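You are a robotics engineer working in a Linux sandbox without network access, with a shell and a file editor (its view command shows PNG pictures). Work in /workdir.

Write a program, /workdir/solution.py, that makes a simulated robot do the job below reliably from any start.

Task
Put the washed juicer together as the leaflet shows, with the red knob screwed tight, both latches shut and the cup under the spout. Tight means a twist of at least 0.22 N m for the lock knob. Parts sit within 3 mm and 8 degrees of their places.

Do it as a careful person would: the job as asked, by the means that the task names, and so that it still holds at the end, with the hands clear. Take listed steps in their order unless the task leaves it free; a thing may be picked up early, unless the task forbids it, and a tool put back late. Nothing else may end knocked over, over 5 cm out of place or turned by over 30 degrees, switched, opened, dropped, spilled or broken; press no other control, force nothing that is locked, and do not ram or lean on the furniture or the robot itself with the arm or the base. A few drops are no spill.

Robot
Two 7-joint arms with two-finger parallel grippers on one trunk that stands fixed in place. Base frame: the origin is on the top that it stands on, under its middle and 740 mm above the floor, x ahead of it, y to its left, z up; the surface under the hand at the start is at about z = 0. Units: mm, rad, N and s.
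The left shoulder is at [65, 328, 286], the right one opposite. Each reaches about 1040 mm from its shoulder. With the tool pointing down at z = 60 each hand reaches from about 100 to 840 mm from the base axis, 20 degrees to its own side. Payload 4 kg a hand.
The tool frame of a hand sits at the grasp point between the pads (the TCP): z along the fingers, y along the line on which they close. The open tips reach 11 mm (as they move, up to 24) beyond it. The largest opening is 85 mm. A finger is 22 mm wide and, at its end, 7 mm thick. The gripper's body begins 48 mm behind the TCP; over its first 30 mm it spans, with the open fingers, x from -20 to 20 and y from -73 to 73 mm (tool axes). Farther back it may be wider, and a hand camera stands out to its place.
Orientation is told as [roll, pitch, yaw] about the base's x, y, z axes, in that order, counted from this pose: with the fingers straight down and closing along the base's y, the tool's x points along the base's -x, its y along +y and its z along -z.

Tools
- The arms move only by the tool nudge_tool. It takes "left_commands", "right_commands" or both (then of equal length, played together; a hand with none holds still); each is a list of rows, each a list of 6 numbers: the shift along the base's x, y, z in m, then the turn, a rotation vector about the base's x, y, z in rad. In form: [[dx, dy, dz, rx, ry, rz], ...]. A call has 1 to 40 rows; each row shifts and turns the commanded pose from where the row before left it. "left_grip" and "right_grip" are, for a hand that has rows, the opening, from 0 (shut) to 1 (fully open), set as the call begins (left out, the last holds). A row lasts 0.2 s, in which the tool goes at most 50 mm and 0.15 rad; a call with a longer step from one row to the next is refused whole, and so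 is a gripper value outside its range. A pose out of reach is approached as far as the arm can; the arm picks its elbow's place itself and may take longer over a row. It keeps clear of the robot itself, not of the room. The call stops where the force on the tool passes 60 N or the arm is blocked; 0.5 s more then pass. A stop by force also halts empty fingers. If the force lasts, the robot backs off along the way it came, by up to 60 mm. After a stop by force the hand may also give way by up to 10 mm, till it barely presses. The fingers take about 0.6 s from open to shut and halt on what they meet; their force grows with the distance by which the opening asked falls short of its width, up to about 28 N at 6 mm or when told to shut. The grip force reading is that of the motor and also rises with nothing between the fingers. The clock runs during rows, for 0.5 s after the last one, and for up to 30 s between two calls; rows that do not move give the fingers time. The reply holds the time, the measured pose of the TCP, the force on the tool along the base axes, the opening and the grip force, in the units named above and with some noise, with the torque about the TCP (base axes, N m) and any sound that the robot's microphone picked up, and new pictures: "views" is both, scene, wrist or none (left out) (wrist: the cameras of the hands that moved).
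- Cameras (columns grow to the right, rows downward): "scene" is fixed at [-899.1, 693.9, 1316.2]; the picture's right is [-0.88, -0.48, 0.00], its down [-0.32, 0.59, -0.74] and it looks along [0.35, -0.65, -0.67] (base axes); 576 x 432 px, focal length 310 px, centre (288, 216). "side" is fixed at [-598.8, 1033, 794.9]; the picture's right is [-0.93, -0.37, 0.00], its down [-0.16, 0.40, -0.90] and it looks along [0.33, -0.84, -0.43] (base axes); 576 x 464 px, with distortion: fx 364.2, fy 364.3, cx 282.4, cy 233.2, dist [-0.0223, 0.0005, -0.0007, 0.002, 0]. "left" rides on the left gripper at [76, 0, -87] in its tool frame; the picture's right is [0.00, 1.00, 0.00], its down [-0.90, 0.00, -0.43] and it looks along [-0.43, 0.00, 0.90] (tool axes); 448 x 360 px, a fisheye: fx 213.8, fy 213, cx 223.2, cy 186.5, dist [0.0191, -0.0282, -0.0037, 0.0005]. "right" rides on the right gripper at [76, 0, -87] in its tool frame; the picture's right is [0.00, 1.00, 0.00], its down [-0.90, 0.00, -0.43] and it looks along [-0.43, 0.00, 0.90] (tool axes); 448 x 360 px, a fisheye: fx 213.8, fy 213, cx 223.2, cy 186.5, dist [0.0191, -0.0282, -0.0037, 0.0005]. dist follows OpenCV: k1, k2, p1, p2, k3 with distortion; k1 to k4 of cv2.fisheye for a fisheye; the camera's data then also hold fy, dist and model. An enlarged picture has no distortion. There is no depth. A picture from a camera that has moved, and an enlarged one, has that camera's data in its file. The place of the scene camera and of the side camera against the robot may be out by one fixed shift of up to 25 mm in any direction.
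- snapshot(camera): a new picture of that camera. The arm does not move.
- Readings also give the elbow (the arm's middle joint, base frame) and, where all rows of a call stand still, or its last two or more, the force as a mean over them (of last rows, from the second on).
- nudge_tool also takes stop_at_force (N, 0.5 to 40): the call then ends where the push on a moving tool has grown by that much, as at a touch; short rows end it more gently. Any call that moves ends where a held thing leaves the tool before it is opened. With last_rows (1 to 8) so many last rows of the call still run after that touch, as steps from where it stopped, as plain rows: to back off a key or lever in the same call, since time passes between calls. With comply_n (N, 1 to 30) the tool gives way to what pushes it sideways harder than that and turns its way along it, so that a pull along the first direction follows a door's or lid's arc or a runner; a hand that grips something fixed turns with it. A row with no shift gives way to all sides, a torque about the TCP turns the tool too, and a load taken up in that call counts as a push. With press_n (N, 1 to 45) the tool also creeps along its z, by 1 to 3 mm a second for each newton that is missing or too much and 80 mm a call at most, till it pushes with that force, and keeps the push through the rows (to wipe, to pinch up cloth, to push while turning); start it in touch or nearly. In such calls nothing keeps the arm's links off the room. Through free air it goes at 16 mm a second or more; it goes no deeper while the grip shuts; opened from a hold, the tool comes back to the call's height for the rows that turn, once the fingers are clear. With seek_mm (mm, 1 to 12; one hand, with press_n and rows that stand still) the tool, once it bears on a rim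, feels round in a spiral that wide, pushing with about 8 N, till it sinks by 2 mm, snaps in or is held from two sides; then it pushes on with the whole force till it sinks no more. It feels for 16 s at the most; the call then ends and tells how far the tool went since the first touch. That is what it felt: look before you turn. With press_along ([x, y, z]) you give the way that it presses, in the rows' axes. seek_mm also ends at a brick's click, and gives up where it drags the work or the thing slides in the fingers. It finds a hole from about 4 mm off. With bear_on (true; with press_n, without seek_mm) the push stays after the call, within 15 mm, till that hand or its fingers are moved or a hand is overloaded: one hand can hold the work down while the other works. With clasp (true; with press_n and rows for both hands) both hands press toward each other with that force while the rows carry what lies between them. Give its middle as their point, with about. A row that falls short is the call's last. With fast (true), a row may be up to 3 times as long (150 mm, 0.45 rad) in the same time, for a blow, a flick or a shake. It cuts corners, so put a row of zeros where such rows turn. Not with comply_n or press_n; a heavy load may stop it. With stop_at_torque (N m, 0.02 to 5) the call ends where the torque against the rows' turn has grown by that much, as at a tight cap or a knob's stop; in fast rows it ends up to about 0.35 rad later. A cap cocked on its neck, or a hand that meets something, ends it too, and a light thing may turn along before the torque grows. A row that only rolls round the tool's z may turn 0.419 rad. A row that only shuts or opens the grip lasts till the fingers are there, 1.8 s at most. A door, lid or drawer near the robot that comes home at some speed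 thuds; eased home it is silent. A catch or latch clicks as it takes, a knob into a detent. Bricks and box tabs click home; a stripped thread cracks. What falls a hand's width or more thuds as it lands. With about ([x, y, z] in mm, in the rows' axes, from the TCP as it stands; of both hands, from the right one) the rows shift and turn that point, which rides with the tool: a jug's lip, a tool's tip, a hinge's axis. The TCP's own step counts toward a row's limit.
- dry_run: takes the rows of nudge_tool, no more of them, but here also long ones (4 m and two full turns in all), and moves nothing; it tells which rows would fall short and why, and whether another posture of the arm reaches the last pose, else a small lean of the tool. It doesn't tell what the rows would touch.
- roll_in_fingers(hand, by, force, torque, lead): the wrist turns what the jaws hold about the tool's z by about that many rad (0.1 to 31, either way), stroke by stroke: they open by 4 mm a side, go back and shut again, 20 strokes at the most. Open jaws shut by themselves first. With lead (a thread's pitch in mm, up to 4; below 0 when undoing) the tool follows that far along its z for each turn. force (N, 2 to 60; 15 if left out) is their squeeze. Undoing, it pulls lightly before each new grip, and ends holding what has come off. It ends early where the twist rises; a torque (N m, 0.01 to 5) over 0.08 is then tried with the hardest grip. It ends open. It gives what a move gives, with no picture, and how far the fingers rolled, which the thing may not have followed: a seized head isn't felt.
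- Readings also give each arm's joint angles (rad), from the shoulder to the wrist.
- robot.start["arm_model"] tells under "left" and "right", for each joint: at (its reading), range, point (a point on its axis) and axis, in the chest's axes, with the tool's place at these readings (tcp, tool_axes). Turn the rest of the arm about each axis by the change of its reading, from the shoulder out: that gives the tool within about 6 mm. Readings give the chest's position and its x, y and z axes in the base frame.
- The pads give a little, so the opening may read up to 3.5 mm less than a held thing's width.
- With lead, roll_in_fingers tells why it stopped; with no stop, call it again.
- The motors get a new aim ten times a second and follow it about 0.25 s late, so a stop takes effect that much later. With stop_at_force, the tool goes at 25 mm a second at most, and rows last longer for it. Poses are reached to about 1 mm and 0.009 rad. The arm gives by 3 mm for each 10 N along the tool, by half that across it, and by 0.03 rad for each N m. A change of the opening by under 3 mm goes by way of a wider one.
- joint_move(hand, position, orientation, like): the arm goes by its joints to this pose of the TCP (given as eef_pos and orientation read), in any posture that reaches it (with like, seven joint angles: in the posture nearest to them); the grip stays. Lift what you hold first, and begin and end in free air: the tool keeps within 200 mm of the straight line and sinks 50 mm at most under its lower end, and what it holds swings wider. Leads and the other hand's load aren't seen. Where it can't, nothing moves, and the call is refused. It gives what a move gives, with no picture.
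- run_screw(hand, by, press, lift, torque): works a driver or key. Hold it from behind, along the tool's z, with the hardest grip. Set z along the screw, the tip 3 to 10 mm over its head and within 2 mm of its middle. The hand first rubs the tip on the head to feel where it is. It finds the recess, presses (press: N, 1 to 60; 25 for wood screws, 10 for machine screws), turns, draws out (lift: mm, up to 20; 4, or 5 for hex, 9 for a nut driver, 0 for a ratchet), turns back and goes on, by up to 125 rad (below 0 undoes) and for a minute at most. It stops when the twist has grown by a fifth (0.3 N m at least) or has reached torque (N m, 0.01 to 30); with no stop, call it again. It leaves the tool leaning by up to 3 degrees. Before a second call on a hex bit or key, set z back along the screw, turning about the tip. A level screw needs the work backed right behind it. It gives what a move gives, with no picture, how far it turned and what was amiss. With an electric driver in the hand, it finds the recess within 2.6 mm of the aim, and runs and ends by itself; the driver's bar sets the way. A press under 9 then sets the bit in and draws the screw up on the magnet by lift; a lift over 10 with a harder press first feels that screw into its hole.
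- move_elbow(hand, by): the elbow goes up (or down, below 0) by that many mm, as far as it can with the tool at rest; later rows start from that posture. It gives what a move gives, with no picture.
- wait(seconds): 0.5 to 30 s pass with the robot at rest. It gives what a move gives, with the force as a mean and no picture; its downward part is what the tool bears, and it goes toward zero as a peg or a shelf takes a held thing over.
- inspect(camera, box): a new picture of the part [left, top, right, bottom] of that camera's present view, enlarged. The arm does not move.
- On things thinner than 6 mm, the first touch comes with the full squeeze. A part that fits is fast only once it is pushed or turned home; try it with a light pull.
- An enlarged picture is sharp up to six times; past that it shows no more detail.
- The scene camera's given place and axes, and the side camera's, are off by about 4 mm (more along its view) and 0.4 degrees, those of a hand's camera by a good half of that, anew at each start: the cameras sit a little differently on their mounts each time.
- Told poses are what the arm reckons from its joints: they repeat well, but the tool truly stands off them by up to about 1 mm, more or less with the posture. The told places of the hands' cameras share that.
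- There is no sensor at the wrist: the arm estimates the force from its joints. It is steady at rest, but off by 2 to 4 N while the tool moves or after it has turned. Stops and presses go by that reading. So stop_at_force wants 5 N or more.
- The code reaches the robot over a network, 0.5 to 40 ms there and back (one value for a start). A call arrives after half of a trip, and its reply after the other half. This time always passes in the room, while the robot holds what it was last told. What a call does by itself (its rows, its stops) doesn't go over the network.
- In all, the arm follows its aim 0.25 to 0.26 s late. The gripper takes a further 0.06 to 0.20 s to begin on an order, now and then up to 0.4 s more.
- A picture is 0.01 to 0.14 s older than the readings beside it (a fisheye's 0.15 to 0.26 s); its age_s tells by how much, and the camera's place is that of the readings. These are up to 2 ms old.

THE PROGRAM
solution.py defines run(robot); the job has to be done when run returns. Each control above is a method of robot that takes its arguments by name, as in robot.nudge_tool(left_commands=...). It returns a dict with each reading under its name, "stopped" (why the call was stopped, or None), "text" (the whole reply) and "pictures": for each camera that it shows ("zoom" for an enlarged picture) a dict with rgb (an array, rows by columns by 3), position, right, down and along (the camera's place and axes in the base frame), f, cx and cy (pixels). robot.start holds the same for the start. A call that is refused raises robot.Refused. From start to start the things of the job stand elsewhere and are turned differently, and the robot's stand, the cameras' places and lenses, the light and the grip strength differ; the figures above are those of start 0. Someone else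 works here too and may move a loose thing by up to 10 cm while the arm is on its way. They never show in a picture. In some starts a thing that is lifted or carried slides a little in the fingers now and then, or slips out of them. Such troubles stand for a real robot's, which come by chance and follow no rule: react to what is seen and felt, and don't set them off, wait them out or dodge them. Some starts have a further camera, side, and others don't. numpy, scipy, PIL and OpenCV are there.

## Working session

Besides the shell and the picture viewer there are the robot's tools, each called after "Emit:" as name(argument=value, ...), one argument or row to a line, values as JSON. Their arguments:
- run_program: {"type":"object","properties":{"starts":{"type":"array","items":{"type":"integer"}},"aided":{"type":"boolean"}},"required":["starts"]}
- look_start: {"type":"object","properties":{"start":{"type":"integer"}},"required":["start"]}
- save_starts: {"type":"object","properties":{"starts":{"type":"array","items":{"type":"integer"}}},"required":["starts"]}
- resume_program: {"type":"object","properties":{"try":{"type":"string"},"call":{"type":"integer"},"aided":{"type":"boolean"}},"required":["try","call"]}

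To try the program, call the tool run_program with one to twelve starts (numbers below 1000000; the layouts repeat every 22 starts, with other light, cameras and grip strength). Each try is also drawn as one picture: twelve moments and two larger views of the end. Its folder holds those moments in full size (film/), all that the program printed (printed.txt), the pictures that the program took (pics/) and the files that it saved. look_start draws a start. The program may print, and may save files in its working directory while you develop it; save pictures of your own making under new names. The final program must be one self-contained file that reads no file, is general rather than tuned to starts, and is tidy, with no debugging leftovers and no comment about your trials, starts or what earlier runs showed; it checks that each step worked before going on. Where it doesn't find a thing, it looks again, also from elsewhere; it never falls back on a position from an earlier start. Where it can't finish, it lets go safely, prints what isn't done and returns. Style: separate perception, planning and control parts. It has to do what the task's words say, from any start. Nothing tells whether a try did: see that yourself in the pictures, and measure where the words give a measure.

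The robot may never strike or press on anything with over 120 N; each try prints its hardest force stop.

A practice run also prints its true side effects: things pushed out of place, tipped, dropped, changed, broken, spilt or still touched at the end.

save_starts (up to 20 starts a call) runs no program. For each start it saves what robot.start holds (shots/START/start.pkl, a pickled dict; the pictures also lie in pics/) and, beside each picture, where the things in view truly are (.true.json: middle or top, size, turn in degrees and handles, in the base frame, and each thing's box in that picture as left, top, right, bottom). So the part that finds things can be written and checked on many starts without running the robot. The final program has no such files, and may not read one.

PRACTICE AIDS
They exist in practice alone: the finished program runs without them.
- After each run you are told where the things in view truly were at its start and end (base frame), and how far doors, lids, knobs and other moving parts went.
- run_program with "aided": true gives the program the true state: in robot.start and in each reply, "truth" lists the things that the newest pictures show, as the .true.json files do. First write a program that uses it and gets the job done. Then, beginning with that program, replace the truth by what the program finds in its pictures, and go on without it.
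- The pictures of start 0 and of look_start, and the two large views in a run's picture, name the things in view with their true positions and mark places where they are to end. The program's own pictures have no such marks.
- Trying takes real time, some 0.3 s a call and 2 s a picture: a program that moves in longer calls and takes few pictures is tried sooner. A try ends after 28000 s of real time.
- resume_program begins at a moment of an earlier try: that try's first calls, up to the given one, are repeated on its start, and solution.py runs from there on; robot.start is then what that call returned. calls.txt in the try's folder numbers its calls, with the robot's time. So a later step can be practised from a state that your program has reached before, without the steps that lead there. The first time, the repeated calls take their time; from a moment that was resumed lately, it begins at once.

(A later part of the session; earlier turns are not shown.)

```bash
cd /workdir; cat src/g_control.py src/h_arms.py src/i_looking.py; cat tools/hooks.py tools/x1.py tools/build.py
```

```text
from f_planning import *

# ======================================================================================
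# Control, part 1: one hand
# ======================================================================================

ROWS_PER_CALL = 40
STILL = [0.0] * 6
Load = collections.namedtuple("Load", "part pose grasp")


class Mishap(Exception):
    """Something did not go as planned; another try may work."""


class Lost(Exception):
    """The job cannot be finished."""


def rows_along(poses, step, spin):
    """Rows through the poses, of up to `step` mm and `spin` rad each, that start and end gently."""
    marks = np.cumsum([0] + [max(distance / step, angle / spin, 1e-9) for distance, angle in map(gap, poses, poses[1:])])
    shares = np.ones(1) if marks[-1] <= 1 else np.r_[0.5, np.ones(math.ceil(marks[-1]) - 1), 0.5]
    places = np.interp(np.cumsum(shares) / shares.sum() * marks[-1], marks, np.arange(len(poses)))
    index = np.minimum(places.astype(int), len(poses) - 2)
    stops = [poses[0]] + [between(poses[k], poses[k + 1], place - k) for k, place in zip(index, places)]
    return [[*map(float, (b[:3, 3] - a[:3, 3]) / 1000), *map(float, rotvec(b[:3, :3] @ a[:3, :3].T))]
            for a, b in zip(stops, stops[1:])]


class Hand:
    """One arm with its gripper and its camera."""

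    def __init__(self, robot, name):
        self.robot, self.name = robot, name
        self.load = None
        self.mount, self.calibrated = np.eye(4), False
        self.read(robot.start)
        self.lens = robot.start["pictures"][name]
        self.camera = inverse(self.tool) @ camera_pose(self.lens)

    def read(self, reply):
        own = {key[len(self.name) + 1:]: value for key, value in reply.items() if key.startswith(self.name + "_")}
        self.tool = frame(own["eef_pos"], Rotation.from_euler("xyz", own["orientation"]).as_matrix() @ TOOL_DOWN)
        self.posture, self.elbow = np.array(own["joint angles"]), np.array(own["elbow"])
        self.width, self.force, self.torque = own["width"], np.array(own["contact_force"]), np.array(own["ft_torque"])
        self.stopped, self.heard = reply.get("stopped") or "", str(reply.get("heard") or "")
        if self.load is not None and ("left the tool" in self.stopped or self.width < self.load.grasp.width - 12):
            part, self.load = self.load.part, None
            raise Mishap(f"the {part.name} slipped out of the fingers")

    def nudge(self, rows, opening=None, **options):
        if opening is not None:
            options[f"{self.name}_grip"] = float(np.clip(opening / FULL_OPENING, 0, 1))
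        self.read(self.robot.nudge_tool(**{f"{self.name}_commands": rows}, **options))

    def grip(self, opening):
        self.nudge([STILL], opening)

    def follow(self, poses, step=42.0, spin=0.135, opening=None, **options):
        """Runs through the poses; tells whether nothing stopped the hand."""
        rows = rows_along([self.tool, *poses], step, spin)
        for k in range(0, len(rows), ROWS_PER_CALL):
            self.nudge(rows[k:k + ROWS_PER_CALL], None if k else opening, **options)
            if self.stopped:
                return False
        return True

    def go(self, pose, step=25.0, within=0.45, **options):
        """Moves straight to the pose and corrects what is left over."""
        for _ in range(3):
            distance, angle = gap(self.tool, pose)
            if distance < within and angle < within / 60:
                break
            if not self.follow([pose], step, 0.11, **options):
                raise Mishap(f"the {self.name} hand was stopped: {self.stopped}")
        if gap(self.tool, pose)[0] > 4:
            raise Mishap(f"the {self.name} hand falls short of its aim")

    def swing(self, pose, posture):
        """Moves by the joints; tells whether the robot found a way."""
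        orientation = Rotation.from_matrix(pose[:3, :3] @ TOOL_DOWN).as_euler("xyz")
        try:
            self.read(self.robot.joint_move(hand=self.name, position=pose[:3, 3].tolist(),
                                            orientation=orientation.tolist(), like=posture.tolist()))
        except self.robot.Refused:
            return False
        if self.stopped:
            raise Mishap(f"the {self.name} hand was stopped: {self.stopped}")
        return True

    def press(self, direction, force, rows=5, **options):
        self.nudge([STILL] * rows, press_n=force, press_along=unit(direction).tolist(), **options)

    def roll(self, by, torque, lead):
        self.read(self.robot.roll_in_fingers(hand=self.name, by=by, force=15, torque=torque, lead=lead))

    def holding_at(self, pose):
        """The tool's pose that puts its load at `pose`."""
        return pose @ inverse(self.load.pose)

    def picture(self, middle, half):
        """An enlarged view of the square about `middle`, both given as tangents from the camera's axis."""
        along = np.linspace(-half, half, 9)
        sides = middle + np.array([[(-half, t) for t in along], [(t, -half) for t in along],
                                   [(half, t) for t in along], [(t, half) for t in along]])
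        off_axis = np.arctan(np.linalg.norm(sides, axis=-1, keepdims=True))
        bent = off_axis * np.polyval([*self.lens["dist"][::-1], 1], off_axis ** 2)
        pixels = unit(sides) * bent * (self.lens["f"], self.lens["fy"]) + (self.lens["cx"], self.lens["cy"])
        size = np.array(self.lens["rgb"].shape[1::-1])
        low = np.clip((pixels[0, :, 0].max(), pixels[1, :, 1].max()), 4, size - 28)
        high = np.clip((pixels[2, :, 0].min(), pixels[3, :, 1].min()), low + 24, size - 4)
        reply = self.robot.inspect(camera=self.name, box=np.r_[low, high].round().astype(int).tolist())
        fingers = apply(self.tool, finger_triangles(round(min(self.width, FULL_OPENING))))
        return View(reply["pictures"]["zoom"], self.mount, fingers)

    def look(self, points, margin):
        """An enlarged view of the points and of all within `margin` of them."""
        local = apply(inverse(self.tool @ self.camera @ self.mount), np.reshape(points, (-1, 3)))
        local = (local[:, None] + margin * np.vstack([np.eye(3), -np.eye(3)])).reshape(-1, 3)
        tangents = np.clip(local[:, :2] / np.maximum(local[:, 2:], 20), (-1.3, -1.15), (1.3, 0.9))
        return self.picture((tangents.min(0) + tangents.max(0)) / 2, max(np.ptp(tangents, axis=0).max() / 2, 0.1))
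from g_control import *

# ======================================================================================
# Control, part 2: moving both arms about
# ======================================================================================


def note(*words):
    pass


class Arms:
    """Both hands. One works at a time, while the other waits aside."""

    def __init__(self, robot):
        self.hands = {name: Hand(robot, name) for name in HANDS}
        self.scene = Scene({name: Arm(robot.start, name) for name in HANDS})
        self.scene.idle = {name: self.balls(hand) for name, hand in self.hands.items()}

    @property
    def busy(self):
        return self.hands.get(self.scene.busy)

    def balls(self, hand):
        return self.scene.arms[hand.name].balls(hand.tool, hand.elbow)

    def use(self, name):
        """Gives the table over to one hand."""
        if self.scene.busy not in (None, name):
            self.park(self.busy)
        self.scene.busy = name
        return self.hands[name]

    def park(self, hand):
        self.travel(hand, self.scene.rest_pose(hand.name))
        self.scene.idle[hand.name] = self.scene.rest_balls(hand.name)

    def travel(self, hand, goal, opening=None, onward=()):
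        """Takes the hand, with what it holds, through free air to the goal, from where it is to go `onward`."""
        last_posture = self.scene.posture_before(hand.name, [goal, *onward])
        if last_posture is None:
            raise Mishap(f"the {hand.name} hand cannot reach its goal")
        load = None if hand.load is None else apply(hand.load.pose, hand.load.part.shape.skin(8.0))
        transit = Transit(self.scene, hand.name, hand.tool, goal, max(opening or 0, hand.width), load)
        way = transit.way(hand.posture, last_posture)
        if way is None:
            self.swing_over(hand, goal, last_posture)
        while way:
            way = way[self.advance(hand, transit, way):]
        if opening is not None and abs(opening - hand.width) > 1.5:
            hand.grip(opening)
        hand.go(goal, within=2.0)

    def advance(self, hand, transit, way):
        """Goes along the way as far as the joints can run straight, else a little by rows; tells by how many poses."""
        for count in range(len(way), 0, -1):
            if transit.runs_straight((hand.tool, hand.posture), way[count - 1]) and hand.swing(*way[count - 1]):
                return count
        note("by rows")
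        if not hand.follow([tool for tool, _ in way[:3]], 32, 0.11):
            raise Mishap(f"the {hand.name} hand was stopped: {hand.stopped}")
        return 3

    def swing_over(self, hand, goal, posture):
        """Goes high above everything, where no lower way is found."""
        note("NO WAY; swinging")
        start, end = (shift(z=max(0, 360 - pose[2, 3])) @ pose for pose in (hand.tool, goal))
        hand.follow([start], 30)
        above = self.scene.posture_before(hand.name, [end, goal])
        if not hand.swing(end, posture if above is None else above):
            raise Mishap(f"the {hand.name} hand finds no way")
        hand.follow([goal], 30)
from h_arms import *

# ======================================================================================
# Control, part 3: looking, which keeps the scene up to date
# ======================================================================================

LARGE_FIRST = ((BOWL,), (DISH, BASKET, COVER, DRAWER, COLLAR, CUP), (PUSHER, KNOB, COUPLING, TIP))
FACING_THE_ROBOT = np.radians(np.arange(-114, -65, 1.5))


class Lookout:
    def __init__(self, arms):
        self.arms, self.scene = arms, arms.scene
        self.mistaken = collections.defaultdict(list)

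    def past_arms(self, hand, view):
        """The view, with both arms and the hand's load counted as hiding what lies behind them."""
        balls = [self.arms.balls(each)[:11 if each is hand else None] for each in self.arms.hands.values()]
        view.blockers = np.concatenate([view.blockers, ball_triangles(np.concatenate(balls))])
        if hand.load is not None:
            view.blockers = np.concatenate([view.blockers, hand.load.part.shape.solid(hand.tool @ hand.load.pose)])
        return view

    def look(self, hand, points, margin):
        return self.past_arms(hand, hand.look(points, margin))

    def scan(self, stations):
        """Views of the table from each of the stations that a hand can reach."""
        views = []
        for tool in stations:
            cost, name = min((self.scene.reach(name, tool)[0][0] + 2 * (name != self.scene.busy), name) for name in HANDS)
            if np.isfinite(cost) and self.scene.room([tool], FULL_OPENING)[0] > 20:
                hand = self.arms.use(name)
                self.arms.travel(hand, tool, FULL_OPENING)
                hand.nudge([STILL])
                views += [self.past_arms(hand, hand.picture((aside, -0.44), 0.56)) for aside in (0.5, -0.48)]
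        return views

    def overview(self, views):
        eyes = np.array([view.eye[:2] for view in views])
        known = np.concatenate([shape.solid(pose) for shape, pose in self.scene.things.values()])
        return Overview(views, (-130, eyes[:, 1].min() - 330), (790, eyes[:, 1].max() + 330), known)

    def survey(self, near=None):
        """Finds the motor unit and all loose parts; after a mishap, it first looks only around `near`."""
        scene, views = self.scene, []
        for stations in survey_rounds(near):
            fresh = self.scan(stations)
            views += fresh
            if fresh:
                self.revisit(fresh, scene.loose())
                self.seek(views)
            missing = [part.name for part in [MOTOR] + scene.loose() if scene.pose(part) is None]
            if not missing:
                if scene.table is None:
                    scene.mark_out_table()
                    scene.clutter = self.overview(views).clutter(scene.footprints())
                return
        raise Lost("not found: " + ", ".join(missing))

    def seek(self, views):
        """Searches the views for whatever has no known place."""
        scene = self.scene
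        if scene.pose(MOTOR) is None:
            found = search(self.overview(views), MOTOR, scene.things.values(), lambda pose: 1.0)
            note("found", MOTOR, found)
            if found is None:
                return
            scene.put(MOTOR, found.pose)
            for side in (1, -1):
                scene.put_latch(side, LATCH_OPEN)
        for group in LARGE_FIRST:
            missing = [part for part in group if part in scene.loose() and scene.pose(part) is None]
            overview = self.overview(views) if missing else None
            for part in missing:
                found = search(overview, part, scene.things.values(), functools.partial(self.plausible, part))
                note("found", part, found)
                if found is not None:
                    scene.put(part, found.pose)
            if BOWL in missing and scene.table is None:
                self.seek_leaflets(self.overview(views))

    def plausible(self, part, pose):
        """A part is less likely far from the motor unit, and where a close look did not bear it out."""
        remote = np.clip((gap(pose, self.scene.pose(MOTOR))[0] - 620) / 200, 0, 1)
        return (1 - 0.2 * remote) * 0.85 ** sum(gap(pose, other)[0] < 20 for other in self.mistaken[part])

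    def seek_leaflets(self, overview):
        """Finds the leaflets that stand behind the work, to keep clear of them."""
        scene = self.scene
        for _ in range(3):
            found = search(overview, LEAFLET, scene.things.values(),
                           lambda pose: float(pose[0, 3] > scene.pose(MOTOR)[0, 3] + 140), FACING_THE_ROBOT)
            note("leaflet", found)
            if found is None or found.score < 0.64:
                return
            scene.things[f"leaflet {len(scene.things)}"] = (LEAFLET.shape, found.pose)

    def revisit(self, views, parts):
        """Measures again those of the parts that the views show, and forgets the places of those that are gone."""
        scene = self.scene
        for part in parts:
            pose = scene.pose(part)
            if pose is not None:
                found = recognise(views, part, pose, scene.solids(pose[:3, 3], [part.name]))
                note("revisit", part, found)
                if found.score > LIKELY:
                    scene.put(part, found.pose)
                elif found.score < DOUBTFUL and found.points > 1.5 * part.radius:
                    scene.take(part)

    def calibrate(self, hand):
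        """Finds how the camera truly sits on the hand, from views of one thing with the wrist turned."""
        scene = self.scene
        for part in [MOTOR] + sorted(scene.loose(), key=lambda part: -part.radius * bool(part.colours)):
            pose = scene.pose(part)
            whole = Part(part.name, scene.assembly_shape()) if part is MOTOR else part
            spot = apply(pose, (0, part.middle[1] / 2, 0))
            tools = np.array([frame((*spot[:2], max(whole.height + 90, 200)), rot(UP * a) @ TOOL_DOWN) for a in ALL_ROUND])
            cost, angles = scene.reach(hand.name, tools)
            cost[scene.clearance(tools, FULL_OPENING, scene.cloud(spot, 250, spacing=8.0)) < 15] = np.inf
            if np.isfinite(cost).sum() < 12:
                continue
            views, sign = [], math.copysign(1, hand.posture[6])
            for roll in (2.1 * sign, 0, -2.1 * sign):
                self.arms.travel(hand, tools[np.argmin(np.abs(angles[:, 6] - roll) + 1e3 * np.isinf(cost))], FULL_OPENING)
                hand.nudge([STILL])
                views += [self.look(hand, apply(pose, whole.box), 12), self.look(hand, apply(pose, UP * whole.height * 0.8), 75)]
            others = scene.solids(spot, scene.assembly if part is MOTOR else [part.name])
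            start = slid(pose, locate_resting(views[2], whole, pose, 15, others).pose)
            fitted = fit(views, whole.shape, start, (5, 5, 0.3, 0.002, 0.002, 0.05 * bool(part.period)), others,
                         (20, 14, 9, 5, 3, 2, 1.5), mount_loose=(3, 3, 3, 0.006, 0.006, 0.006))
            score = agreement(views, whole.shape, fitted, others)[0]
            note("calibrated", hand.name, part, Finding(fitted, score, 0), hand.mount[:3, 3], rotvec(hand.mount[:3, :3]) * 57.3)
            if score > LIKELY:
                scene.move(part, slid(pose, fitted))
                hand.calibrated = True
                return
            hand.mount[:] = np.eye(4)

    def look_round(self, hand, part):
        """Measures the neighbours of a part that the hand is about to take."""
        scene = self.scene
        near = [other for other in scene.loose()
                if other is not part and gap(scene.pose(other), scene.pose(part))[0] < 170 + other.radius]
        if near:
            self.revisit([self.past_arms(hand, hand.picture((0, -0.15), 0.95))], near)
        for other in near:
            if scene.pose(other) is None:
                raise Mishap(f"the {other.name} is not where it was")

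    def sight(self, hand, part, span):
        """Measures a loose part from close by; gives its pose as this camera sees it."""
        scene = self.scene
        pose = scene.pose(part)
        view, others = self.look(hand, apply(pose, part.box), span), scene.solids(pose[:3, 3], [part.name])
        starts = [pose, pose @ turn(z=math.pi)] if part is TIP else [pose]
        found = max((locate_resting(view, part, start, span, others) for start in starts), key=lambda finding: finding.score)
        note("sight", part, found)
        if found.score < DOUBTFUL:
            self.mistaken[part].append(pose)
            scene.take(part)
            raise Mishap(f"the {part.name} is not where it was")
        scene.put(part, slid(pose, found.pose))
        return shift(z=found.pose[2, 3] - pose[2, 3]) @ scene.pose(part)

    def sight_assembly(self, hand, points, margin):
        """Measures the juicer as built so far, in a wide view and a close one of the points; gives these views."""
        scene = self.scene
        motor = scene.pose(MOTOR)
        motor = upright(*motor[:2, 3], 0, yaw_of(motor))
        views = [self.look(hand, apply(motor, (10, -40, 100)), 150), self.look(hand, points, margin)]
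        shape, others = scene.assembly_shape(), scene.solids(motor[:3, 3], scene.assembly)
        for span, swing in ((8, 0.04), (110, 0.5)):
            found = locate(views, shape, motor, span, swing, (4, 4, 0.35, 0.002, 0.002, 0.03), others)
            note("assembly", MOTOR, found)
            if found.score > DOUBTFUL:
                scene.move(MOTOR, found.pose)
                return views
        raise Mishap("the juicer is not where it was")

    def sight_seat(self, hand, part):
        """Measures the juicer, and then the mate of the part more closely."""
        scene, mate = self.scene, part.mate
        seat = scene.seats(part)[0]
        views = self.sight_assembly(hand, seat[:3, 3] + UP * min(part.height, part.mouth), min(part.radius + 25, 90))
        others = scene.solids(seat[:3, 3], [mate.name])
        pose = fit(views, mate.shape, scene.pose(mate), (0.8, 0.8, 0.3, 0.002, 0.002, 0.03), others, (3, 2, 1.5))
        note("mate", mate, Finding(pose, *agreement(views, mate.shape, pose, others)))
        scene.move(mate, pose)

    def sight_load(self, hand):
        """Measures how the part sits in the fingers."""
        part, held, grasp = hand.load
        pose = hand.tool @ held
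        found = locate_held(hand.look(apply(pose, part.box), 6), part, pose, hand.tool)
        note("load", part, found, "slid", (inverse(hand.tool) @ found.pose @ grasp.tool)[:3, 3], rotvec((inverse(hand.tool) @ found.pose @ grasp.tool)[:3, :3]) * 57.3, hand.width)
        if found.score < 0.3:
            raise Mishap(f"the {part.name} cannot be made out in the fingers")
        hand.load = Load(part, inverse(hand.tool) @ found.pose, grasp)

    def is_home(self, hand, part):
        """Measures a part that was let go at its seat, and tells whether it sits there."""
        scene = self.scene
        views = self.sight_assembly(hand, apply(scene.pose(part), part.box), 10)
        seat = scene.nearest_seat(part, scene.pose(part))
        found = locate_seated(views, part, seat, scene.solids(seat[:3, 3], [part.name]))
        distance, angle = gap(seat @ shift(*part.middle), found.pose @ shift(*part.middle))
        note("check", part, found, (inverse(seat) @ found.pose)[:3, 3], distance, angle)
        if found.score < 0.3:
            scene.take(part)
            raise Mishap(f"the {part.name} is not at its seat")
        home = distance < 2.7 and angle < 0.1
        scene.put(part, seat if home else found.pose)
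        return home

    def is_shut(self, hand, side):
        """Whether the picture bears out that latch better shut than ajar."""
        scene = self.scene
        motor = scene.pose(MOTOR)
        view, others = self.look(hand, apply(motor, (100 * side, -68, 135)), 60), scene.solids(motor[:3, 3], [f"latch {side}"])
        angles = np.linspace(0, LATCH_OPEN, 16)
        poses = [fit([view], LATCH, motor @ latch_pose(side, a), (0.6, 0.6, 0.4, 0, 0.01, 0), others, (4, 2)) for a in angles]
        scores = [agreement([view], LATCH, pose, others)[0] for pose in poses]
        note("latch scores", np.round(scores, 2))
        scene.put_latch(side, angles[np.argmax(scores)])
        return np.argmax(scores) <= 1
# ---- dev hooks
import sys, time, pickle, json, glob, traceback, re, resource
cv2.setNumThreads(1)
np.set_printoptions(precision=2, suppress=True, linewidth=200)
NAMES={'juicer motor unit':(MOTOR,(-28,36.5)),'juice bowl':(BOWL,(-18,40)),'pulp drawer':(DRAWER,(0,13)),'tasting cup':(CUP,(0,0)),'lock knob':(KNOB,(0,0)),'drive coupling':(COUPLING,(0,0)),'mesh basket':(BASKET,(0,0)),'food pusher':(PUSHER,(0,0)),'seal collar':(COLLAR,(0,0)),'feed dish':(DISH,(0,0)),'spout tip':(TIP,(0,0)),'juicer cover':(COVER,(0,40))}
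TRUE_NAME={p.name:(n,o) for n,(p,o) in NAMES.items()}
class DEV: truth={}; log=None; calls=0; clock=0; n=0; job=None
class Proxy:
    def __init__(s,r): s._r=r; s.start=r.start; s.Refused=r.Refused; s._see(r.start)
    def _see(s,r):
        for t in r.get('truth',[]): DEV.truth[t['name']]=dict(t,call=DEV.calls)
        DEV.clock=r.get('clock',DEV.clock)
    def __getattr__(s,n):
        def f(**k):
            a={x:(f'{len(v)}rows sum{np.round(np.sum(v,0)*[1e3,1e3,1e3,1,1,1],2).tolist()}' if x.endswith('commands') else np.round(v,2).tolist() if not isinstance(v,str) else v) for x,v in k.items()}
            try: r=getattr(s._r,n)(**k)
            except s.Refused as e:
                DEV.calls+=1; DEV.log.write(f'      . {DEV.calls} {n} {a} REFUSED {e}\n'); raise
            DEV.calls+=1; s._see(r)
            h=k.get('hand') or ('left' if 'left_commands' in k else 'right')
            extra={x:v for x,v in r.items() if x not in('text','pictures','truth','clock') and not x.startswith(('left_','right_','chest')) and v is not None}
            rd='' if h+'_eef_pos' not in r else f"p{np.array(r[h+'_eef_pos'])} F{np.array(r[h+'_contact_force'])} T{np.array(r[h+'_ft_torque'])} w{r[h+'_width']} q{np.array(r[h+'_joint angles'])}"
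            if n=='inspect': extra=''
            DEV.log.write(f'      . {DEV.calls} t{DEV.clock} {n} {a} {rd} {extra}\n'); DEV.log.flush()
            return r
        return f
def true_err(part,pose):
    n,off=TRUE_NAME.get(part.name,(0,0)); t=DEV.truth.get(n)
    if t is None: return ''
    c=apply(pose,(-off[0],-off[1],t['size'][2]/2)); y=wrap(yaw_of(pose)-math.radians(t['yaw']),part.period) if part.period else 0
    return f"err{c-t['centre']} yaw{math.degrees(y):.1f} tilt{math.degrees(tilt_of(pose)):.1f}/{t['tilt']} age{DEV.calls-t['call']}"
def note(*w):
    if w[0]=='revisit' and not w[2].points: return
    out=[]; part=None
    for x in w:
        if isinstance(x,Part): part=x; out.append(x.name)
        elif isinstance(x,Finding): out.append(f"#{DEV.n} at{x.pose[:3,3]} s{x.score:.2f} n{x.points} {true_err(part,x.pose) if part else ''}")
        elif isinstance(x,float): out.append(f'{x:.3f}')
        else: out.append(str(x).replace('\n',' '))
    DEV.log.write(f'[{DEV.calls} t{DEV.clock:.0f} c{time.process_time():.0f}] '+' '.join(out)+'\n'); DEV.log.flush()
def overlay(v,shape,pose,others):
    im=v.rgb.copy(); t=Trace(v,shape,pose,others)
    if len(t):
        for p,s in zip(t.drawn(pose)[1],t.support(pose)): im[int(round(p[1])),int(round(p[0]))]=(0,255,255) if s>.5 else (255,0,255)
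    return im
def pack(v): return dict(png=cv2.imencode('.png',v.rgb)[1],f=v.f,cx=v.centre[0],cy=v.centre[1],told=v.told,mount=v.mount.copy(),blockers=v.blockers.astype(np.float32))
_locate=locate
def locate(views,shape,pose,span,swing,loose,others=None,about=None,enough=SURE):
    r=_locate(views,shape,pose,span,swing,loose,others,about,enough)
    if sys._getframe(2).f_code.co_name in('<listcomp>','recognise') or sys._getframe(1).f_code.co_name=='locate_held': return r
    return keep(r,views,shape,pose,others,span,swing,loose,about)
_held=locate_held
def locate_held(view,part,pose,tool): return keep(_held(view,part,pose,tool),[view],part.shape,pose,None,about=tool)
_seated=locate_seated
def locate_seated(views,part,seat,others): return keep(_seated(views,part,seat,others),views,part.shape,seat,others)
_scan=Lookout.scan
def scan(self,st):
    V=_scan(self,st); pickle.dump(dict(views=[pack(v) for v in V],truth=DEV.truth,things={n:p for n,(s,p) in self.scene.things.items()},assembly=self.scene.assembly),open(f'scan{DEV.calls:04d}.pkl','wb')); return V
Lookout.scan=scan
def keep(r,views,shape,pose,others,span=0,swing=0,loose=None,about=None):
    DEV.n+=1
    os.makedirs('fits',exist_ok=True)
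    name=[p.name for p in PARTS+(MOTOR,) if p.shape is shape]
    pickle.dump(dict(views=[pack(v) for v in views],shape=name[0] if name else vars(shape),pose=pose,span=span,swing=swing,loose=loose,others=None if others is None else others.astype(np.float32),about=about,result=tuple(r),truth=DEV.truth,
        caller=sys._getframe(1).f_code.co_name,things={n:p for n,(s,p) in DEV.job.scene.things.items()},tools={n:(h.tool,h.width) for n,h in DEV.job.arms.hands.items()}),open(f'fits/{DEV.n:03d}.pkl','wb'))
    for k,v in enumerate(views): cv2.imwrite(f'fits/{DEV.n:03d}{"abcdefgh"[k%8]}.png',overlay(v,shape,r.pose,others)[...,::-1])
    return r
def tpose(t,off=(0,0)): return upright(*t['centre'][:2],0,math.radians(t['yaw']))@shift(*off)
def saved_truth(s):
    T={}
    for f in glob.glob(f'/workdir/shots/{s}/pics/*.true.json'):
        for t in json.load(open(f))['things']: T[t['name']]=t
    return T
def start_number(): return int(os.getcwd().split('start')[-1].split('_')[0])
def report():
    T=DEV.truth
    if 'juicer motor unit' not in T: return
    DEV.log.write('TRUTH '+json.dumps(T)+'\n')
def dev_run(robot,body):
    DEV.log=open('log.txt','w'); robot=Proxy(robot); t0=time.time()
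    try:
        DEV.job=job=Job(robot); body(job)
    except Exception as e:
        DEV.log.write(traceback.format_exc()); print('EXC',repr(e)[:150])
    try: report()
    except Exception as e: print('report',repr(e))
    print(f'clock {DEV.clock:.0f} real {time.time()-t0:.0f} cpu {time.process_time():.0f} mem {resource.getrusage(0).ru_maxrss>>10}')
def run(robot): dev_run(robot,Job.work)
"""python3 tools/build.py [hook file]  -> solution.py"""
import sys,glob,re
out=[]
for f in sorted(glob.glob('/workdir/src/[a-z]_*.py')):
    s=re.sub(r'^from [a-z]_\w+ import \*\n','',open(f).read(),flags=re.M).strip('\n'); out.append(s)
s='\n\n\n'.join(out)+'\n'
if len(sys.argv)>1:
    s="import os\nos.environ['OMP_NUM_THREADS']=os.environ['OPENBLAS_NUM_THREADS']='1'\n"+s
    for h in sys.argv[1:]: s+='\n\n'+open(f'/workdir/tools/{h}.py').read()
else:
    s=re.sub(r'^def note\(.*\n    pass\n\n\n','',s,flags=re.M)
    s=re.sub(r'^ *note\(.*\n','',s,flags=re.M)
open('/workdir/solution.py','w').write(s); compile(s,'solution.py','exec'); print(len(s.splitlines()),'lines')
```

```bash
cd /workdir; sed -n 278,305p src/f_planning.py; ls runs | tail -12; grep -v "^      \." runs/015_start22/log.txt | grep -v TRUTH | cut -c1-200 | grep -n -i -A14 "plan basket" | head -60
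```

```text
        from_ends = np.linalg.norm(tools[:, None, :3, 3] - self.ends[:, :3, 3], axis=-1)
        needed = np.minimum((self.at_ends + 0.15 * from_ends).min(1), 22) - 2
        return all((self.clearance(tools[k::5]) > needed[k::5]).all() for k in range(min(5, len(tools))))

    def way(self, posture, last_posture):
        """The shortest free way as tool poses and the postures for them, or None."""
        for tools in sorted(ways(self.arm, *self.ends, last_posture[6] - posture[6]), key=way_length):
            cost, postures = self.scene.reach(self.hand, tools[1:])
            cost[-1], postures[-1] = 0, last_posture
            usable = np.flatnonzero(np.isfinite(cost))
            if (len(usable) == len(cost) - usable[0] and usable[0] <= 3
                    and np.abs(np.diff(postures[usable, 6])).max(initial=0) < 2 and self.is_free(glide(tools, 22))):
                return list(zip(tools[1:][usable], postures[usable]))
        return None

    def runs_straight(self, start, end):
        """Whether the joints may run evenly between two pairs of tool pose and posture."""
        shares = np.linspace(0, 1, 5 + int(np.abs(end[1] - start[1]).max() / 0.06))[:, None]
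        tools, elbows = self.arm.forward(start[1] + shares * (end[1] - start[1]))
        places, chord = tools[:, :3, 3], start[0][:3, 3] + shares * (end[0][:3, 3] - start[0][:3, 3])
        places += (1 - shares) * (chord[0] - places[0]) + shares * (chord[-1] - places[-1])
        room = self.arm.room(tools, elbows, self.scene.obstacles(self.hand))
        return (np.linalg.norm(places - chord, axis=1).max() < 130 and places[:, 2].min() > chord[:, 2].min() - 25
                and room.min() > min(room[0], room[-1], 25) - 4 and self.is_free(tools))


def way_length(way):
    steps = np.diff(way[:, :3, 3], axis=0)
014_start19
014_start21
015_start22
015_start23
015_start25
015_start30
015_start32
015_start33
015_start35
015_start36
015_start40
015_start43
99:[225 t392 c107] plan basket Pick(hand='right', grasp=np.int64(235), opening=28, lift=array([ 0.,  0., 95.])) [ 0.53 -0.14 -0.83] 4 [[ 0.03 -0.13 42.  ]] 20 True
100-[230 t402 c108] sight basket #47 at[595.9  -23.82  -1.21] s0.94 n604 err[ 1.91 -0.87 -1.21] yaw-0.0 tilt0.2/0 age0
101-[232 t404 c108] sight basket #48 at[596.18 -24.64  -0.97] s0.95 n562 err[ 2.21 -1.72 -0.97] yaw-0.3 tilt0.3/0 age0
102-[234 t408 c108] shut 5.700 4
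103-[236 t410 c110] load basket #49 at[591.81 -24.9   95.05] s0.27 n532 err[16.44 -5.72 45.04] yaw9.3 tilt2.0/46 age0 slid [-0.12 -0.87 -3.85] [ 1.97 -1.05 -0.21] 4.100
104-[236 t410 c110] MISHAP the basket cannot be made out in the fingers
105-[238 t413 c111] load basket #50 at[527.63  14.34  75.74] s0.26 n639 err[19.73  0.87 50.66] yaw13.6 tilt5.2/46 age0 slid [ 6.19 -0.45 -7.02] [-0.43  6.29 -0.13] 4.100
106-[238 t413 c111] MISHAP the basket cannot be made out in the fingers
107-[240 t416 c112] load basket #51 at[540.51  38.78  67.01] s0.28 n592 err[32.27 10.05 41.89] yaw13.9 tilt6.4/46 age0 slid [19.83 -0.46  3.67] [-0.99  7.46  0.26] 4.100
108-[240 t416 c112] MISHAP the basket cannot be made out in the fingers
109-[242 t417 c113] load basket #52 at[539.82  40.94  69.26] s0.29 n615 err[31.54 11.36 43.04] yaw16.0 tilt8.7/46 age0 slid [17.69 -0.16  1.68] [-0.04 10.58 -0.2 ] 4.100
110-[242 t417 c113] MISHAP the basket cannot be made out in the fingers
111-[244 t419 c114] load basket #53 at[540.66  38.87  67.11] s0.27 n600 err[32.36  9.68 40.94] yaw14.5 tilt7.7/46 age0 slid [18.58 -0.51  4.29] [-0.54  8.9   0.46] 4.100
112-[244 t419 c114] MISHAP the basket cannot be made out in the fingers
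113-[246 t421 c115] load basket #54 at[525.61  30.66  79.24] s0.28 n651 err[18.6   3.43 53.24] yaw10.2 tilt0.7/46 age0 slid [ 13.64  -0.41 -11.87] [0.2  0.59 0.23] 4.100
```

```bash
cd /workdir; for s in 43 32; do echo == $s; grep -v TRUTH runs/015_start$s/log.txt | awk '/plan cup/{f=1} f{print; n++} n>32{exit}' | cut -c1-230; done
```

```text
== 43
[93 t167 c68] plan cup Pick(hand='right', grasp=np.int64(162), opening=82, lift=array([ 0.,  0., 95.])) [ 0.  0. -1.] 58 [[ -0.24   0.16 110.  ]] 67 True
      . 94 t173.6 joint_move {'hand': 'right', 'position': [233.36, -825.68, 173.49], 'orientation': [-0.0, 0.02, 0.85], 'like': [-1.23, 0.62, -0.0, 1.44, 0.02, 1.08, -1.07]} p[ 233.  -825.1  173.5] F[-0.7  1.  -0.5] T[-0.47 -0.02
      . 95 t175.0 joint_move {'hand': 'right', 'position': [233.52, -887.34, 174.49], 'orientation': [0.0, 0.0, 0.79], 'like': [-1.27, 0.76, 0.0, 1.17, 0.0, 1.22, -1.09]} p[ 232.8 -887.3  173.8] F[-1.  -0.7  0. ] T[-0.25  0.26  0.
      . 96 t176.3 nudge_tool {'right_commands': '1rows sum[0.0, 0.0, 0.0, 0.0, 0.0, 0.0]', 'right_grip': 0.96} p[ 233.1 -887.2  174. ] F[-2.2 -0.1  0.6] T[-0.56 -0.03  0.13] w81.9 q[-1.25  0.76  0.04  1.16 -0.03  1.23 -1.07] {"rig
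      . 97 t176.3 inspect {'camera': 'right', 'box': [89, 32, 357, 308]}  
[97 t176 c68] revisit bowl #10 at[ 463.27 -946.45    0.  ] s0.72 n309 err[ 1.36  0.35 -0.5 ] yaw0.3 tilt0.0/0 age0
[97 t176 c68] revisit lock knob #10 at[ 155.49 -820.04    0.  ] s0.72 n62 err[ 1.49 -0.04  0.  ] yaw0.0 tilt0.0/0 age0
[97 t176 c68] revisit feed dish #10 at[ 167.71 -702.11    0.  ] s0.73 n172 err[ 0.71 -0.11  0.  ] yaw0.0 tilt0.0/0 age0
      . 98 t176.3 inspect {'camera': 'right', 'box': [166, 110, 280, 225]}  
[98 t176 c68] sight cup #11 at[ 233.77 -886.64    0.16] s0.82 n495 err[0.73 0.35 0.16] yaw0.0 tilt0.1/0 age0
      . 99 t178.2 nudge_tool {'right_commands': '4rows sum[0.67, 0.56, -56.34, -0.0, 0.0, 0.0]'} p[ 233.8 -886.1  118. ] F[ 0.6 -1.6 -0.7] T[-0.01  0.16  0.23] w81.9 q[-1.26  0.81  0.02  1.25 -0.01  1.08 -1.08] {"right joints allo
      . 100 t178.2 inspect {'camera': 'right', 'box': [157, 122, 289, 254]}  
[100 t178 c69] sight cup #12 at[ 233.98 -887.02    0.5 ] s0.80 n568 err[0.93 0.01 0.5 ] yaw0.0 tilt0.1/0 age0
      . 101 t180.8 nudge_tool {'right_commands': '9rows sum[0.18, -0.92, -38.0, 0.0, 0.0, 0.0]', 'stop_at_force': 10} p[ 233.9 -887.2   79.1] F[ 0.3  0.4 -0.3] T[-0.05 -0.01  0.  ] w81.9 q[-1.26  0.86  0.02  1.28 -0.02  0.99 -1.07
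      . 102 t181.6 nudge_tool {'right_commands': '1rows sum[0.08, 0.18, 0.9, 0.0, 0.0, 0.0]', 'stop_at_force': 10} p[ 233.9 -887.5   80.4] F[-0.9 -0.2  0.8] T[-0.02  0.07 -0.11] w81.9 q[-1.26  0.86  0.02  1.28 -0.02  0.99 -1.06] {
      . 103 t182.5 nudge_tool {'right_commands': '1rows sum[0.0, 0.0, 0.0, 0.0, 0.0, 0.0]', 'right_grip': 0.65} p[ 233.9 -887.5   80.4] F[-1.2 -0.5  0.9] T[ 0.02  0.   -0.1 ] w55.9 q[-1.26  0.86  0.02  1.28 -0.02  0.99 -1.06] {"ri
[103 t182 c69] shut 55.900 58
      . 104 t184.4 nudge_tool {'right_commands': '7rows sum[0.08, 0.48, 94.6, 0.0, 0.0, -0.01]'} p[ 234.2 -886.7  175.9] F[-1.9  1.8  0.5] T[-0.29 -0.17 -0.23] w55.9 q[-1.25  0.76  0.04  1.16 -0.03  1.23 -1.07] {"right joints allo
      . 105 t184.4 inspect {'camera': 'right', 'box': [144, 130, 303, 291]}  
[105 t184 c70] load cup #13 at[ 226.62 -894.37  102.6 ] s0.28 n587 err[ -7.98  -7.79 102.55] yaw0.0 tilt3.1/0 age0 slid [15.02  0.18 -6.13] [ 0.34 -2.9   0.06] 55.900
[105 t184 c70] MISHAP the cup cannot be made out in the fingers
      . 106 t189.6 joint_move {'hand': 'right', 'position': [255.0, -855.0, 149.49], 'orientation': [0.0, 0.0, 1.83], 'like': [-1.22, 0.73, -0.0, 1.31, -0.0, 1.1, -0.09]} p[ 254.7 -854.7  149.8] F[-2.  -0.3  2.1] T[ 0.28 -0.33  0.
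      . 107 t189.6 inspect {'camera': 'right', 'box': [144, 130, 303, 291]}  
[107 t190 c72] load cup #14 at[ 250.17 -839.72   84.14] s0.19 n453 err[18.12 45.49 84.03] yaw0.0 tilt4.2/0 age0 slid [ -9.81   0.11 -13.61] [-0.4  -4.16  0.15] 55.900
[107 t190 c72] MISHAP the cup cannot be made out in the fingers
      . 108 t191.8 joint_move {'hand': 'right', 'position': [255.0, -855.0, 149.49], 'orientation': [0.0, 0.0, 1.83], 'like': [-1.22, 0.73, -0.0, 1.31, -0.0, 1.1, -0.09]} p[ 254.8 -854.7  149.7] F[-2.2  0.   1.9] T[ 0.19 -0.37 -0.
      . 109 t191.8 inspect {'camera': 'right', 'box': [144, 130, 303, 291]}  
[109 t192 c73] load cup #15 at[ 251.01 -840.03   76.47] s0.18 n495 err[18.47 46.52 76.44] yaw0.0 tilt2.2/0 age0 slid [-12.13  -0.27  -6.2 ] [-0.21 -2.12  0.01] 55.900
[109 t192 c73] MISHAP the cup cannot be made out in the fingers
      . 110 t194.2 joint_move {'hand': 'right', 'position': [255.0, -855.0, 149.49], 'orientation': [0.0, 0.0, 1.83], 'like': [-1.22, 0.73, -0.0, 1.31, -0.0, 1.1, -0.09]} p[ 254.8 -854.7  149.7] F[-2.1 -0.2  1.5] T[ 0.22 -0.41 -0.
      . 111 t194.2 inspect {'camera': 'right', 'box': [144, 130, 303, 291]}  
[111 t194 c75] load cup #16 at[ 251.17 -839.77   75.44] s0.14 n519 err[19.36 43.59 75.16] yaw0.0 tilt6.9/0 age0 slid [-5.85 -0.25 -4.66] [-0.06 -6.82  0.08] 55.900
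[111 t194 c75] MISHAP the cup cannot be made out in the fingers
== 32
[115 t216 c73] plan cup Pick(hand='left', grasp=np.int64(127), opening=82, lift=array([ 0.,  0., 95.])) [-0.17 -0.04 -0.98] 58 [[ -0.12   0.06 110.  ]] 67 True
      . 116 t223.8 joint_move {'hand': 'left', 'position': [140.66, -88.58, 174.38], 'orientation': [-0.0, 0.17, 0.26], 'like': [1.25, 0.43, 0.0, 1.79, -0.22, 0.95, 1.75]} p[140.6 -88.5 174. ] F[-2.  -2.6 -0.5] T[ 0.2  -0.21  0.05
      . 117 t225.4 nudge_tool {'left_commands': '1rows sum[0.0, 0.0, 0.0, 0.0, 0.0, 0.0]', 'left_grip': 0.96} p[140.4 -88.2 174.1] F[-2.1 -2.8 -0.3] T[ 0.17 -0.21  0.01] w81.9 q[ 1.24  0.43 -0.01  1.79 -0.21  0.94  1.75] {"left jo
      . 118 t225.4 inspect {'camera': 'left', 'box': [89, 32, 357, 308]}  
[118 t225 c73] revisit coupling #14 at[ 151.19 -253.51    0.  ] s0.67 n100 err[-0.81 -0.51 -0.  ] yaw-1.2 tilt0.0/0 age0
[118 t225 c73] revisit feed dish #14 at[272.94  18.22   0.  ] s0.74 n174 err[-1.06 -0.78  0.  ] yaw0.0 tilt0.0/0 age0
      . 119 t225.4 inspect {'camera': 'left', 'box': [171, 139, 277, 245]}  
[119 t225 c74] sight cup #15 at[140.63 -88.8    0.32] s0.82 n540 err[-1.18 -0.76  0.32] yaw0.0 tilt0.3/0 age0
      . 120 t227.4 nudge_tool {'left_commands': '4rows sum[1.48, -0.27, -56.4, -0.0, -0.0, -0.0]'} p[142.4 -89.  117.9] F[-2.2 -2.4 -0.1] T[ 0.1  -0.09  0.05] w81.9 q[ 1.22  0.53 -0.04  1.86 -0.22  0.78  1.78] {"left joints allow 
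      . 121 t227.4 inspect {'camera': 'left', 'box': [165, 148, 287, 271]}  
[121 t227 c74] sight cup #16 at[141.1  -89.21  -0.32] s0.75 n621 err[-0.85 -1.2  -0.32] yaw0.0 tilt0.1/0 age0
      . 122 t230.0 nudge_tool {'left_commands': '9rows sum[-0.05, 0.13, -38.84, -0.0, -0.0, -0.0]', 'stop_at_force': 10} p[141.9 -88.8  78.9] F[ 1.2 -0.6  0.5] T[ 0.2   0.03 -0.07] w81.9 q[ 1.21  0.6  -0.06  1.9  -0.22  0.67  1.8 
      . 123 t231.1 nudge_tool {'left_commands': '1rows sum[0.0, 0.0, 0.0, 0.0, 0.0, 0.0]', 'left_grip': 0.65} p[141.9 -88.8  78.9] F[ 1.4 -0.5  0.3] T[ 0.18  0.04 -0.04] w56.1 q[ 1.21  0.6  -0.06  1.89 -0.22  0.67  1.8 ] {"left jo
[123 t231 c74] shut 56.100 58
      . 124 t233.1 nudge_tool {'left_commands': '7rows sum[0.45, -0.07, 95.16, 0.0, 0.01, 0.01]'} p[142.4 -88.6 174.3] F[ 0.5  0.4 -1.3] T[ 0.    0.1  -0.05] w56.1 q[ 1.23  0.43 -0.03  1.79 -0.2   0.94  1.75] {"left joints allow a
      . 125 t233.1 inspect {'camera': 'left', 'box': [151, 153, 302, 307]}  
[125 t233 c75] load cup #17 at[128.93 -92.71 116.33] s0.26 n709 err[ -7.09  -2.83 115.84] yaw0.0 tilt9.0/0 age0 slid [  3.89   0.   -19.85] [0.24 8.93 0.06] 56.100
[125 t233 c75] MISHAP the cup cannot be made out in the fingers
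      . 126 t236.6 joint_move {'hand': 'left', 'position': [272.84, 11.2, 224.3], 'orientation': [-0.0, 0.01, 0.73], 'like': [0.98, 0.27, 0.0, 1.83, -0.01, 1.04, 1.43]} p[273.2  11.9 224.6] F[-0.6  0.8 -1. ] T[-0.06 -0.38 -0.16] w
      . 127 t237.8 joint_move {'hand': 'left', 'position': [338.78, 12.26, 224.3], 'orientation': [-0.0, 0.05, 0.89], 'like': [0.81, 0.35, 0.0, 1.72, -0.06, 1.07, 1.47]} p[338.7  11.6 224. ] F[-0.6  0.8 -0.6] T[-0.05 -0.08 -0.13] 
      . 128 t239.3 joint_move {'hand': 'left', 'position': [435.65, 1.13, 149.38], 'orientation': [0.0, 0.17, 1.05], 'like': [0.61, 0.59, 0.0, 1.59, -0.21, 0.95, 1.61]} p[436.    1.  148.8] F[ 0.9  1.5 -0.2] T[-0.04  0.   -0.22] w
      . 129 t239.3 inspect {'camera': 'left', 'box': [151, 153, 302, 307]}  
[129 t239 c77] load cup #18 at[436.76  -3.    69.3 ] s0.12 n566 err[294.92  84.99  69.3 ] yaw0.0 tilt0.2/0 age0 slid [ 1.61 -2.85  0.42] [ 0.4  -0.06 -4.44] 56.100
[129 t239 c77] MISHAP the cup cannot be made out in the fingers
      . 130 t241.9 joint_move {'hand': 'left', 'position': [450.65, 1.13, 149.38], 'orientation': [0.0, 0.17, 1.05], 'like': [0.59, 0.62, -0.0, 1.55, -0.21, 0.98, 1.62]} p[450.8   1.1 149.1] F[-0.5  2.3  0.2] T[-0.19 -0.24 -0.24] 
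      . 131 t241.9 inspect {'camera': 'left', 'box': [151, 153, 302, 307]}  
[131 t242 c79] load cup #19 at[444.69 -11.29  69.62] s0.11 n584 err[304.74  81.07  69.33] yaw0.0 tilt6.9/0 age0 slid [ 2.77 -0.1   1.34] [0.39 6.75 0.11] 56.100
[131 t242 c79] MISHAP the cup cannot be made out in the fingers
      . 132 t244.4 joint_move {'hand': 'left', 'position': [450.65, 1.13, 149.38], 'orientation': [0.0, 0.17, 1.05], 'like': [0.59, 0.62, -0.0, 1.55, -0.21, 0.98, 1.62]} p[450.9   1.1 149.4] F[-0.3  2.2  0.3] T[-0.16 -0.18 -0.27] 
      . 133 t244.4 inspect {'camera': 'left', 'box': [151, 153, 302, 307]}  
[133 t244 c81] load cup #20 at[452.71   3.6   66.74] s0.12 n535 err[308.61  88.12  66.53] yaw0.0 tilt5.8/0 age0 slid [ 3.02 -0.15  4.16] [-0.01 -5.97 -0.21] 56.100
[133 t244 c81] MISHAP the cup cannot be made out in the fingers
      . 134 t247.0 joint_move {'hand': 'left', 'position': [450.65, 1.13, 149.38], 'orientation': [0.0, 0.17, 1.05], 'like': [0.59, 0.62, -0.0, 1.55, -0.21, 0.98, 1.62]} p[450.9   1.1 149.4] F[-0.2  2.3  0.2] T[-0.16 -0.17 -0.25] 
```

```bash
cd /workdir; ls runs | head -70 | tr '\n' ' '; for d in runs/011_start*; do echo $d; grep -A22 "plan cup" $d/log.txt | grep -E "grip|shut|load" | cut -c1-260 | head -4; done; cat runs/011_start*/printed.txt | head -20
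```

```text
003_start1 004_start1 005_start1 006_start1 007_start21 008_start14 008_start9 009_start0 009_start1 009_start12 009_start13 009_start18 009_start21 009_start3 009_start5 009_start6 009_start7 009_start8 009_start9 010_start9 011_start14 011_start19 012_start22 012_start23 012_start24 012_start25 012_start26 012_start27 012_start28 012_start29 012_start30 012_start31 012_start32 013_start33 013_start34 013_start35 013_start36 013_start37 013_start38 013_start39 013_start40 013_start41 013_start42 013_start43 014_start0 014_start14 014_start19 014_start21 015_start22 015_start23 015_start25 015_start30 015_start32 015_start33 015_start35 015_start36 015_start40 015_start43 runs/011_start14
      . 49 t90.3 nudge_tool {'left_commands': '26rows sum[230.66, -842.99, -140.41, 0.0, -0.0, -2.82]', 'left_grip': 1.0} p[ 398.7 -189.7  239.8] F[ 0.3  0.2 -0.8] T[ 0.25  0.02 -0.04] w85.2 q[ 0.75  0.9  -0.71  0.82  0.54  1.56  1.9 ] {"left joints allow a tu
      . 54 t95.8 nudge_tool {'left_commands': '17rows sum[-0.64, -0.19, -0.21, -0.0, 0.0, 2.1]', 'left_grip': 1.0} p[ 397.9 -190.6  239.8] F[-2.3 -3.3 -1.1] T[ 0.45 -0.69 -0.1 ] w85.2 q[ 0.89  0.84 -0.29  0.82  0.21  1.5  -0.05] {"left joints allow a turn abou
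      . 59 t100.6 nudge_tool {'left_commands': '17rows sum[-1.04, 0.21, -0.21, 0.0, 0.0, 2.09]', 'left_grip': 1.0} p[ 396.4 -190.6  238.8] F[ 0.3 -2.2  1.4] T[ 0.13 -0.33  0.17] w85.2 q[ 1.04  0.81  0.11  0.84 -0.08  1.49 -2.  ] {"left joints allow a turn abou
      . 64 t109.9 nudge_tool {'left_commands': '24rows sum[-200.62, 49.92, -70.52, -0.05, -0.1, -3.04]', 'left_grip': 0.96} p[ 195.8 -140.7  168.8] F[-0.3 -1.1  0.9] T[ 0.08 -0.25  0.07] w82.4 q[ 0.76  0.59 -0.7   1.7   0.36  0.85  0.43] {"left joints allow a 
runs/011_start19
      . 50 t74.6 nudge_tool {'right_commands': '20rows sum[-85.75, -204.57, -13.27, -0.01, 0.04, -2.5]', 'right_grip': 0.96} p[ 154.4 -497.3  156.5] F[-0.6 -0.9  0.3] T[ 0.24 -0.12  0.28] w82.1 q[-1.29  0.41 -0.32  2.1   0.1   1.17 -0.12] {"right joints allow 
      . 58 t82.0 nudge_tool {'right_commands': '1rows sum[0.0, 0.0, 0.0, 0.0, 0.0, 0.0]', 'right_grip': 0.0} p[ 129.5 -454.1   79.5] F[-0.5  2.4  1.6] T[0.04 0.15 0.26] w52.9 q[-1.24  0.55 -0.27  2.33  0.16  0.81 -0.19] {"right joints allow a turn about the to
[58 t82 c11] shut 52.900 58
[60 t84 c12] load cup #12 at[ 145.78 -480.88   74.57] s0.69 n357 err[-5.71  9.12 -2.45] yaw0.0 tilt1.6/0 age0
clock 695 real 1227 cpu 80 mem 142
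EXC Mishap('the bowl is not in the fingers')
clock 112 real 202 cpu 17 mem 140
```

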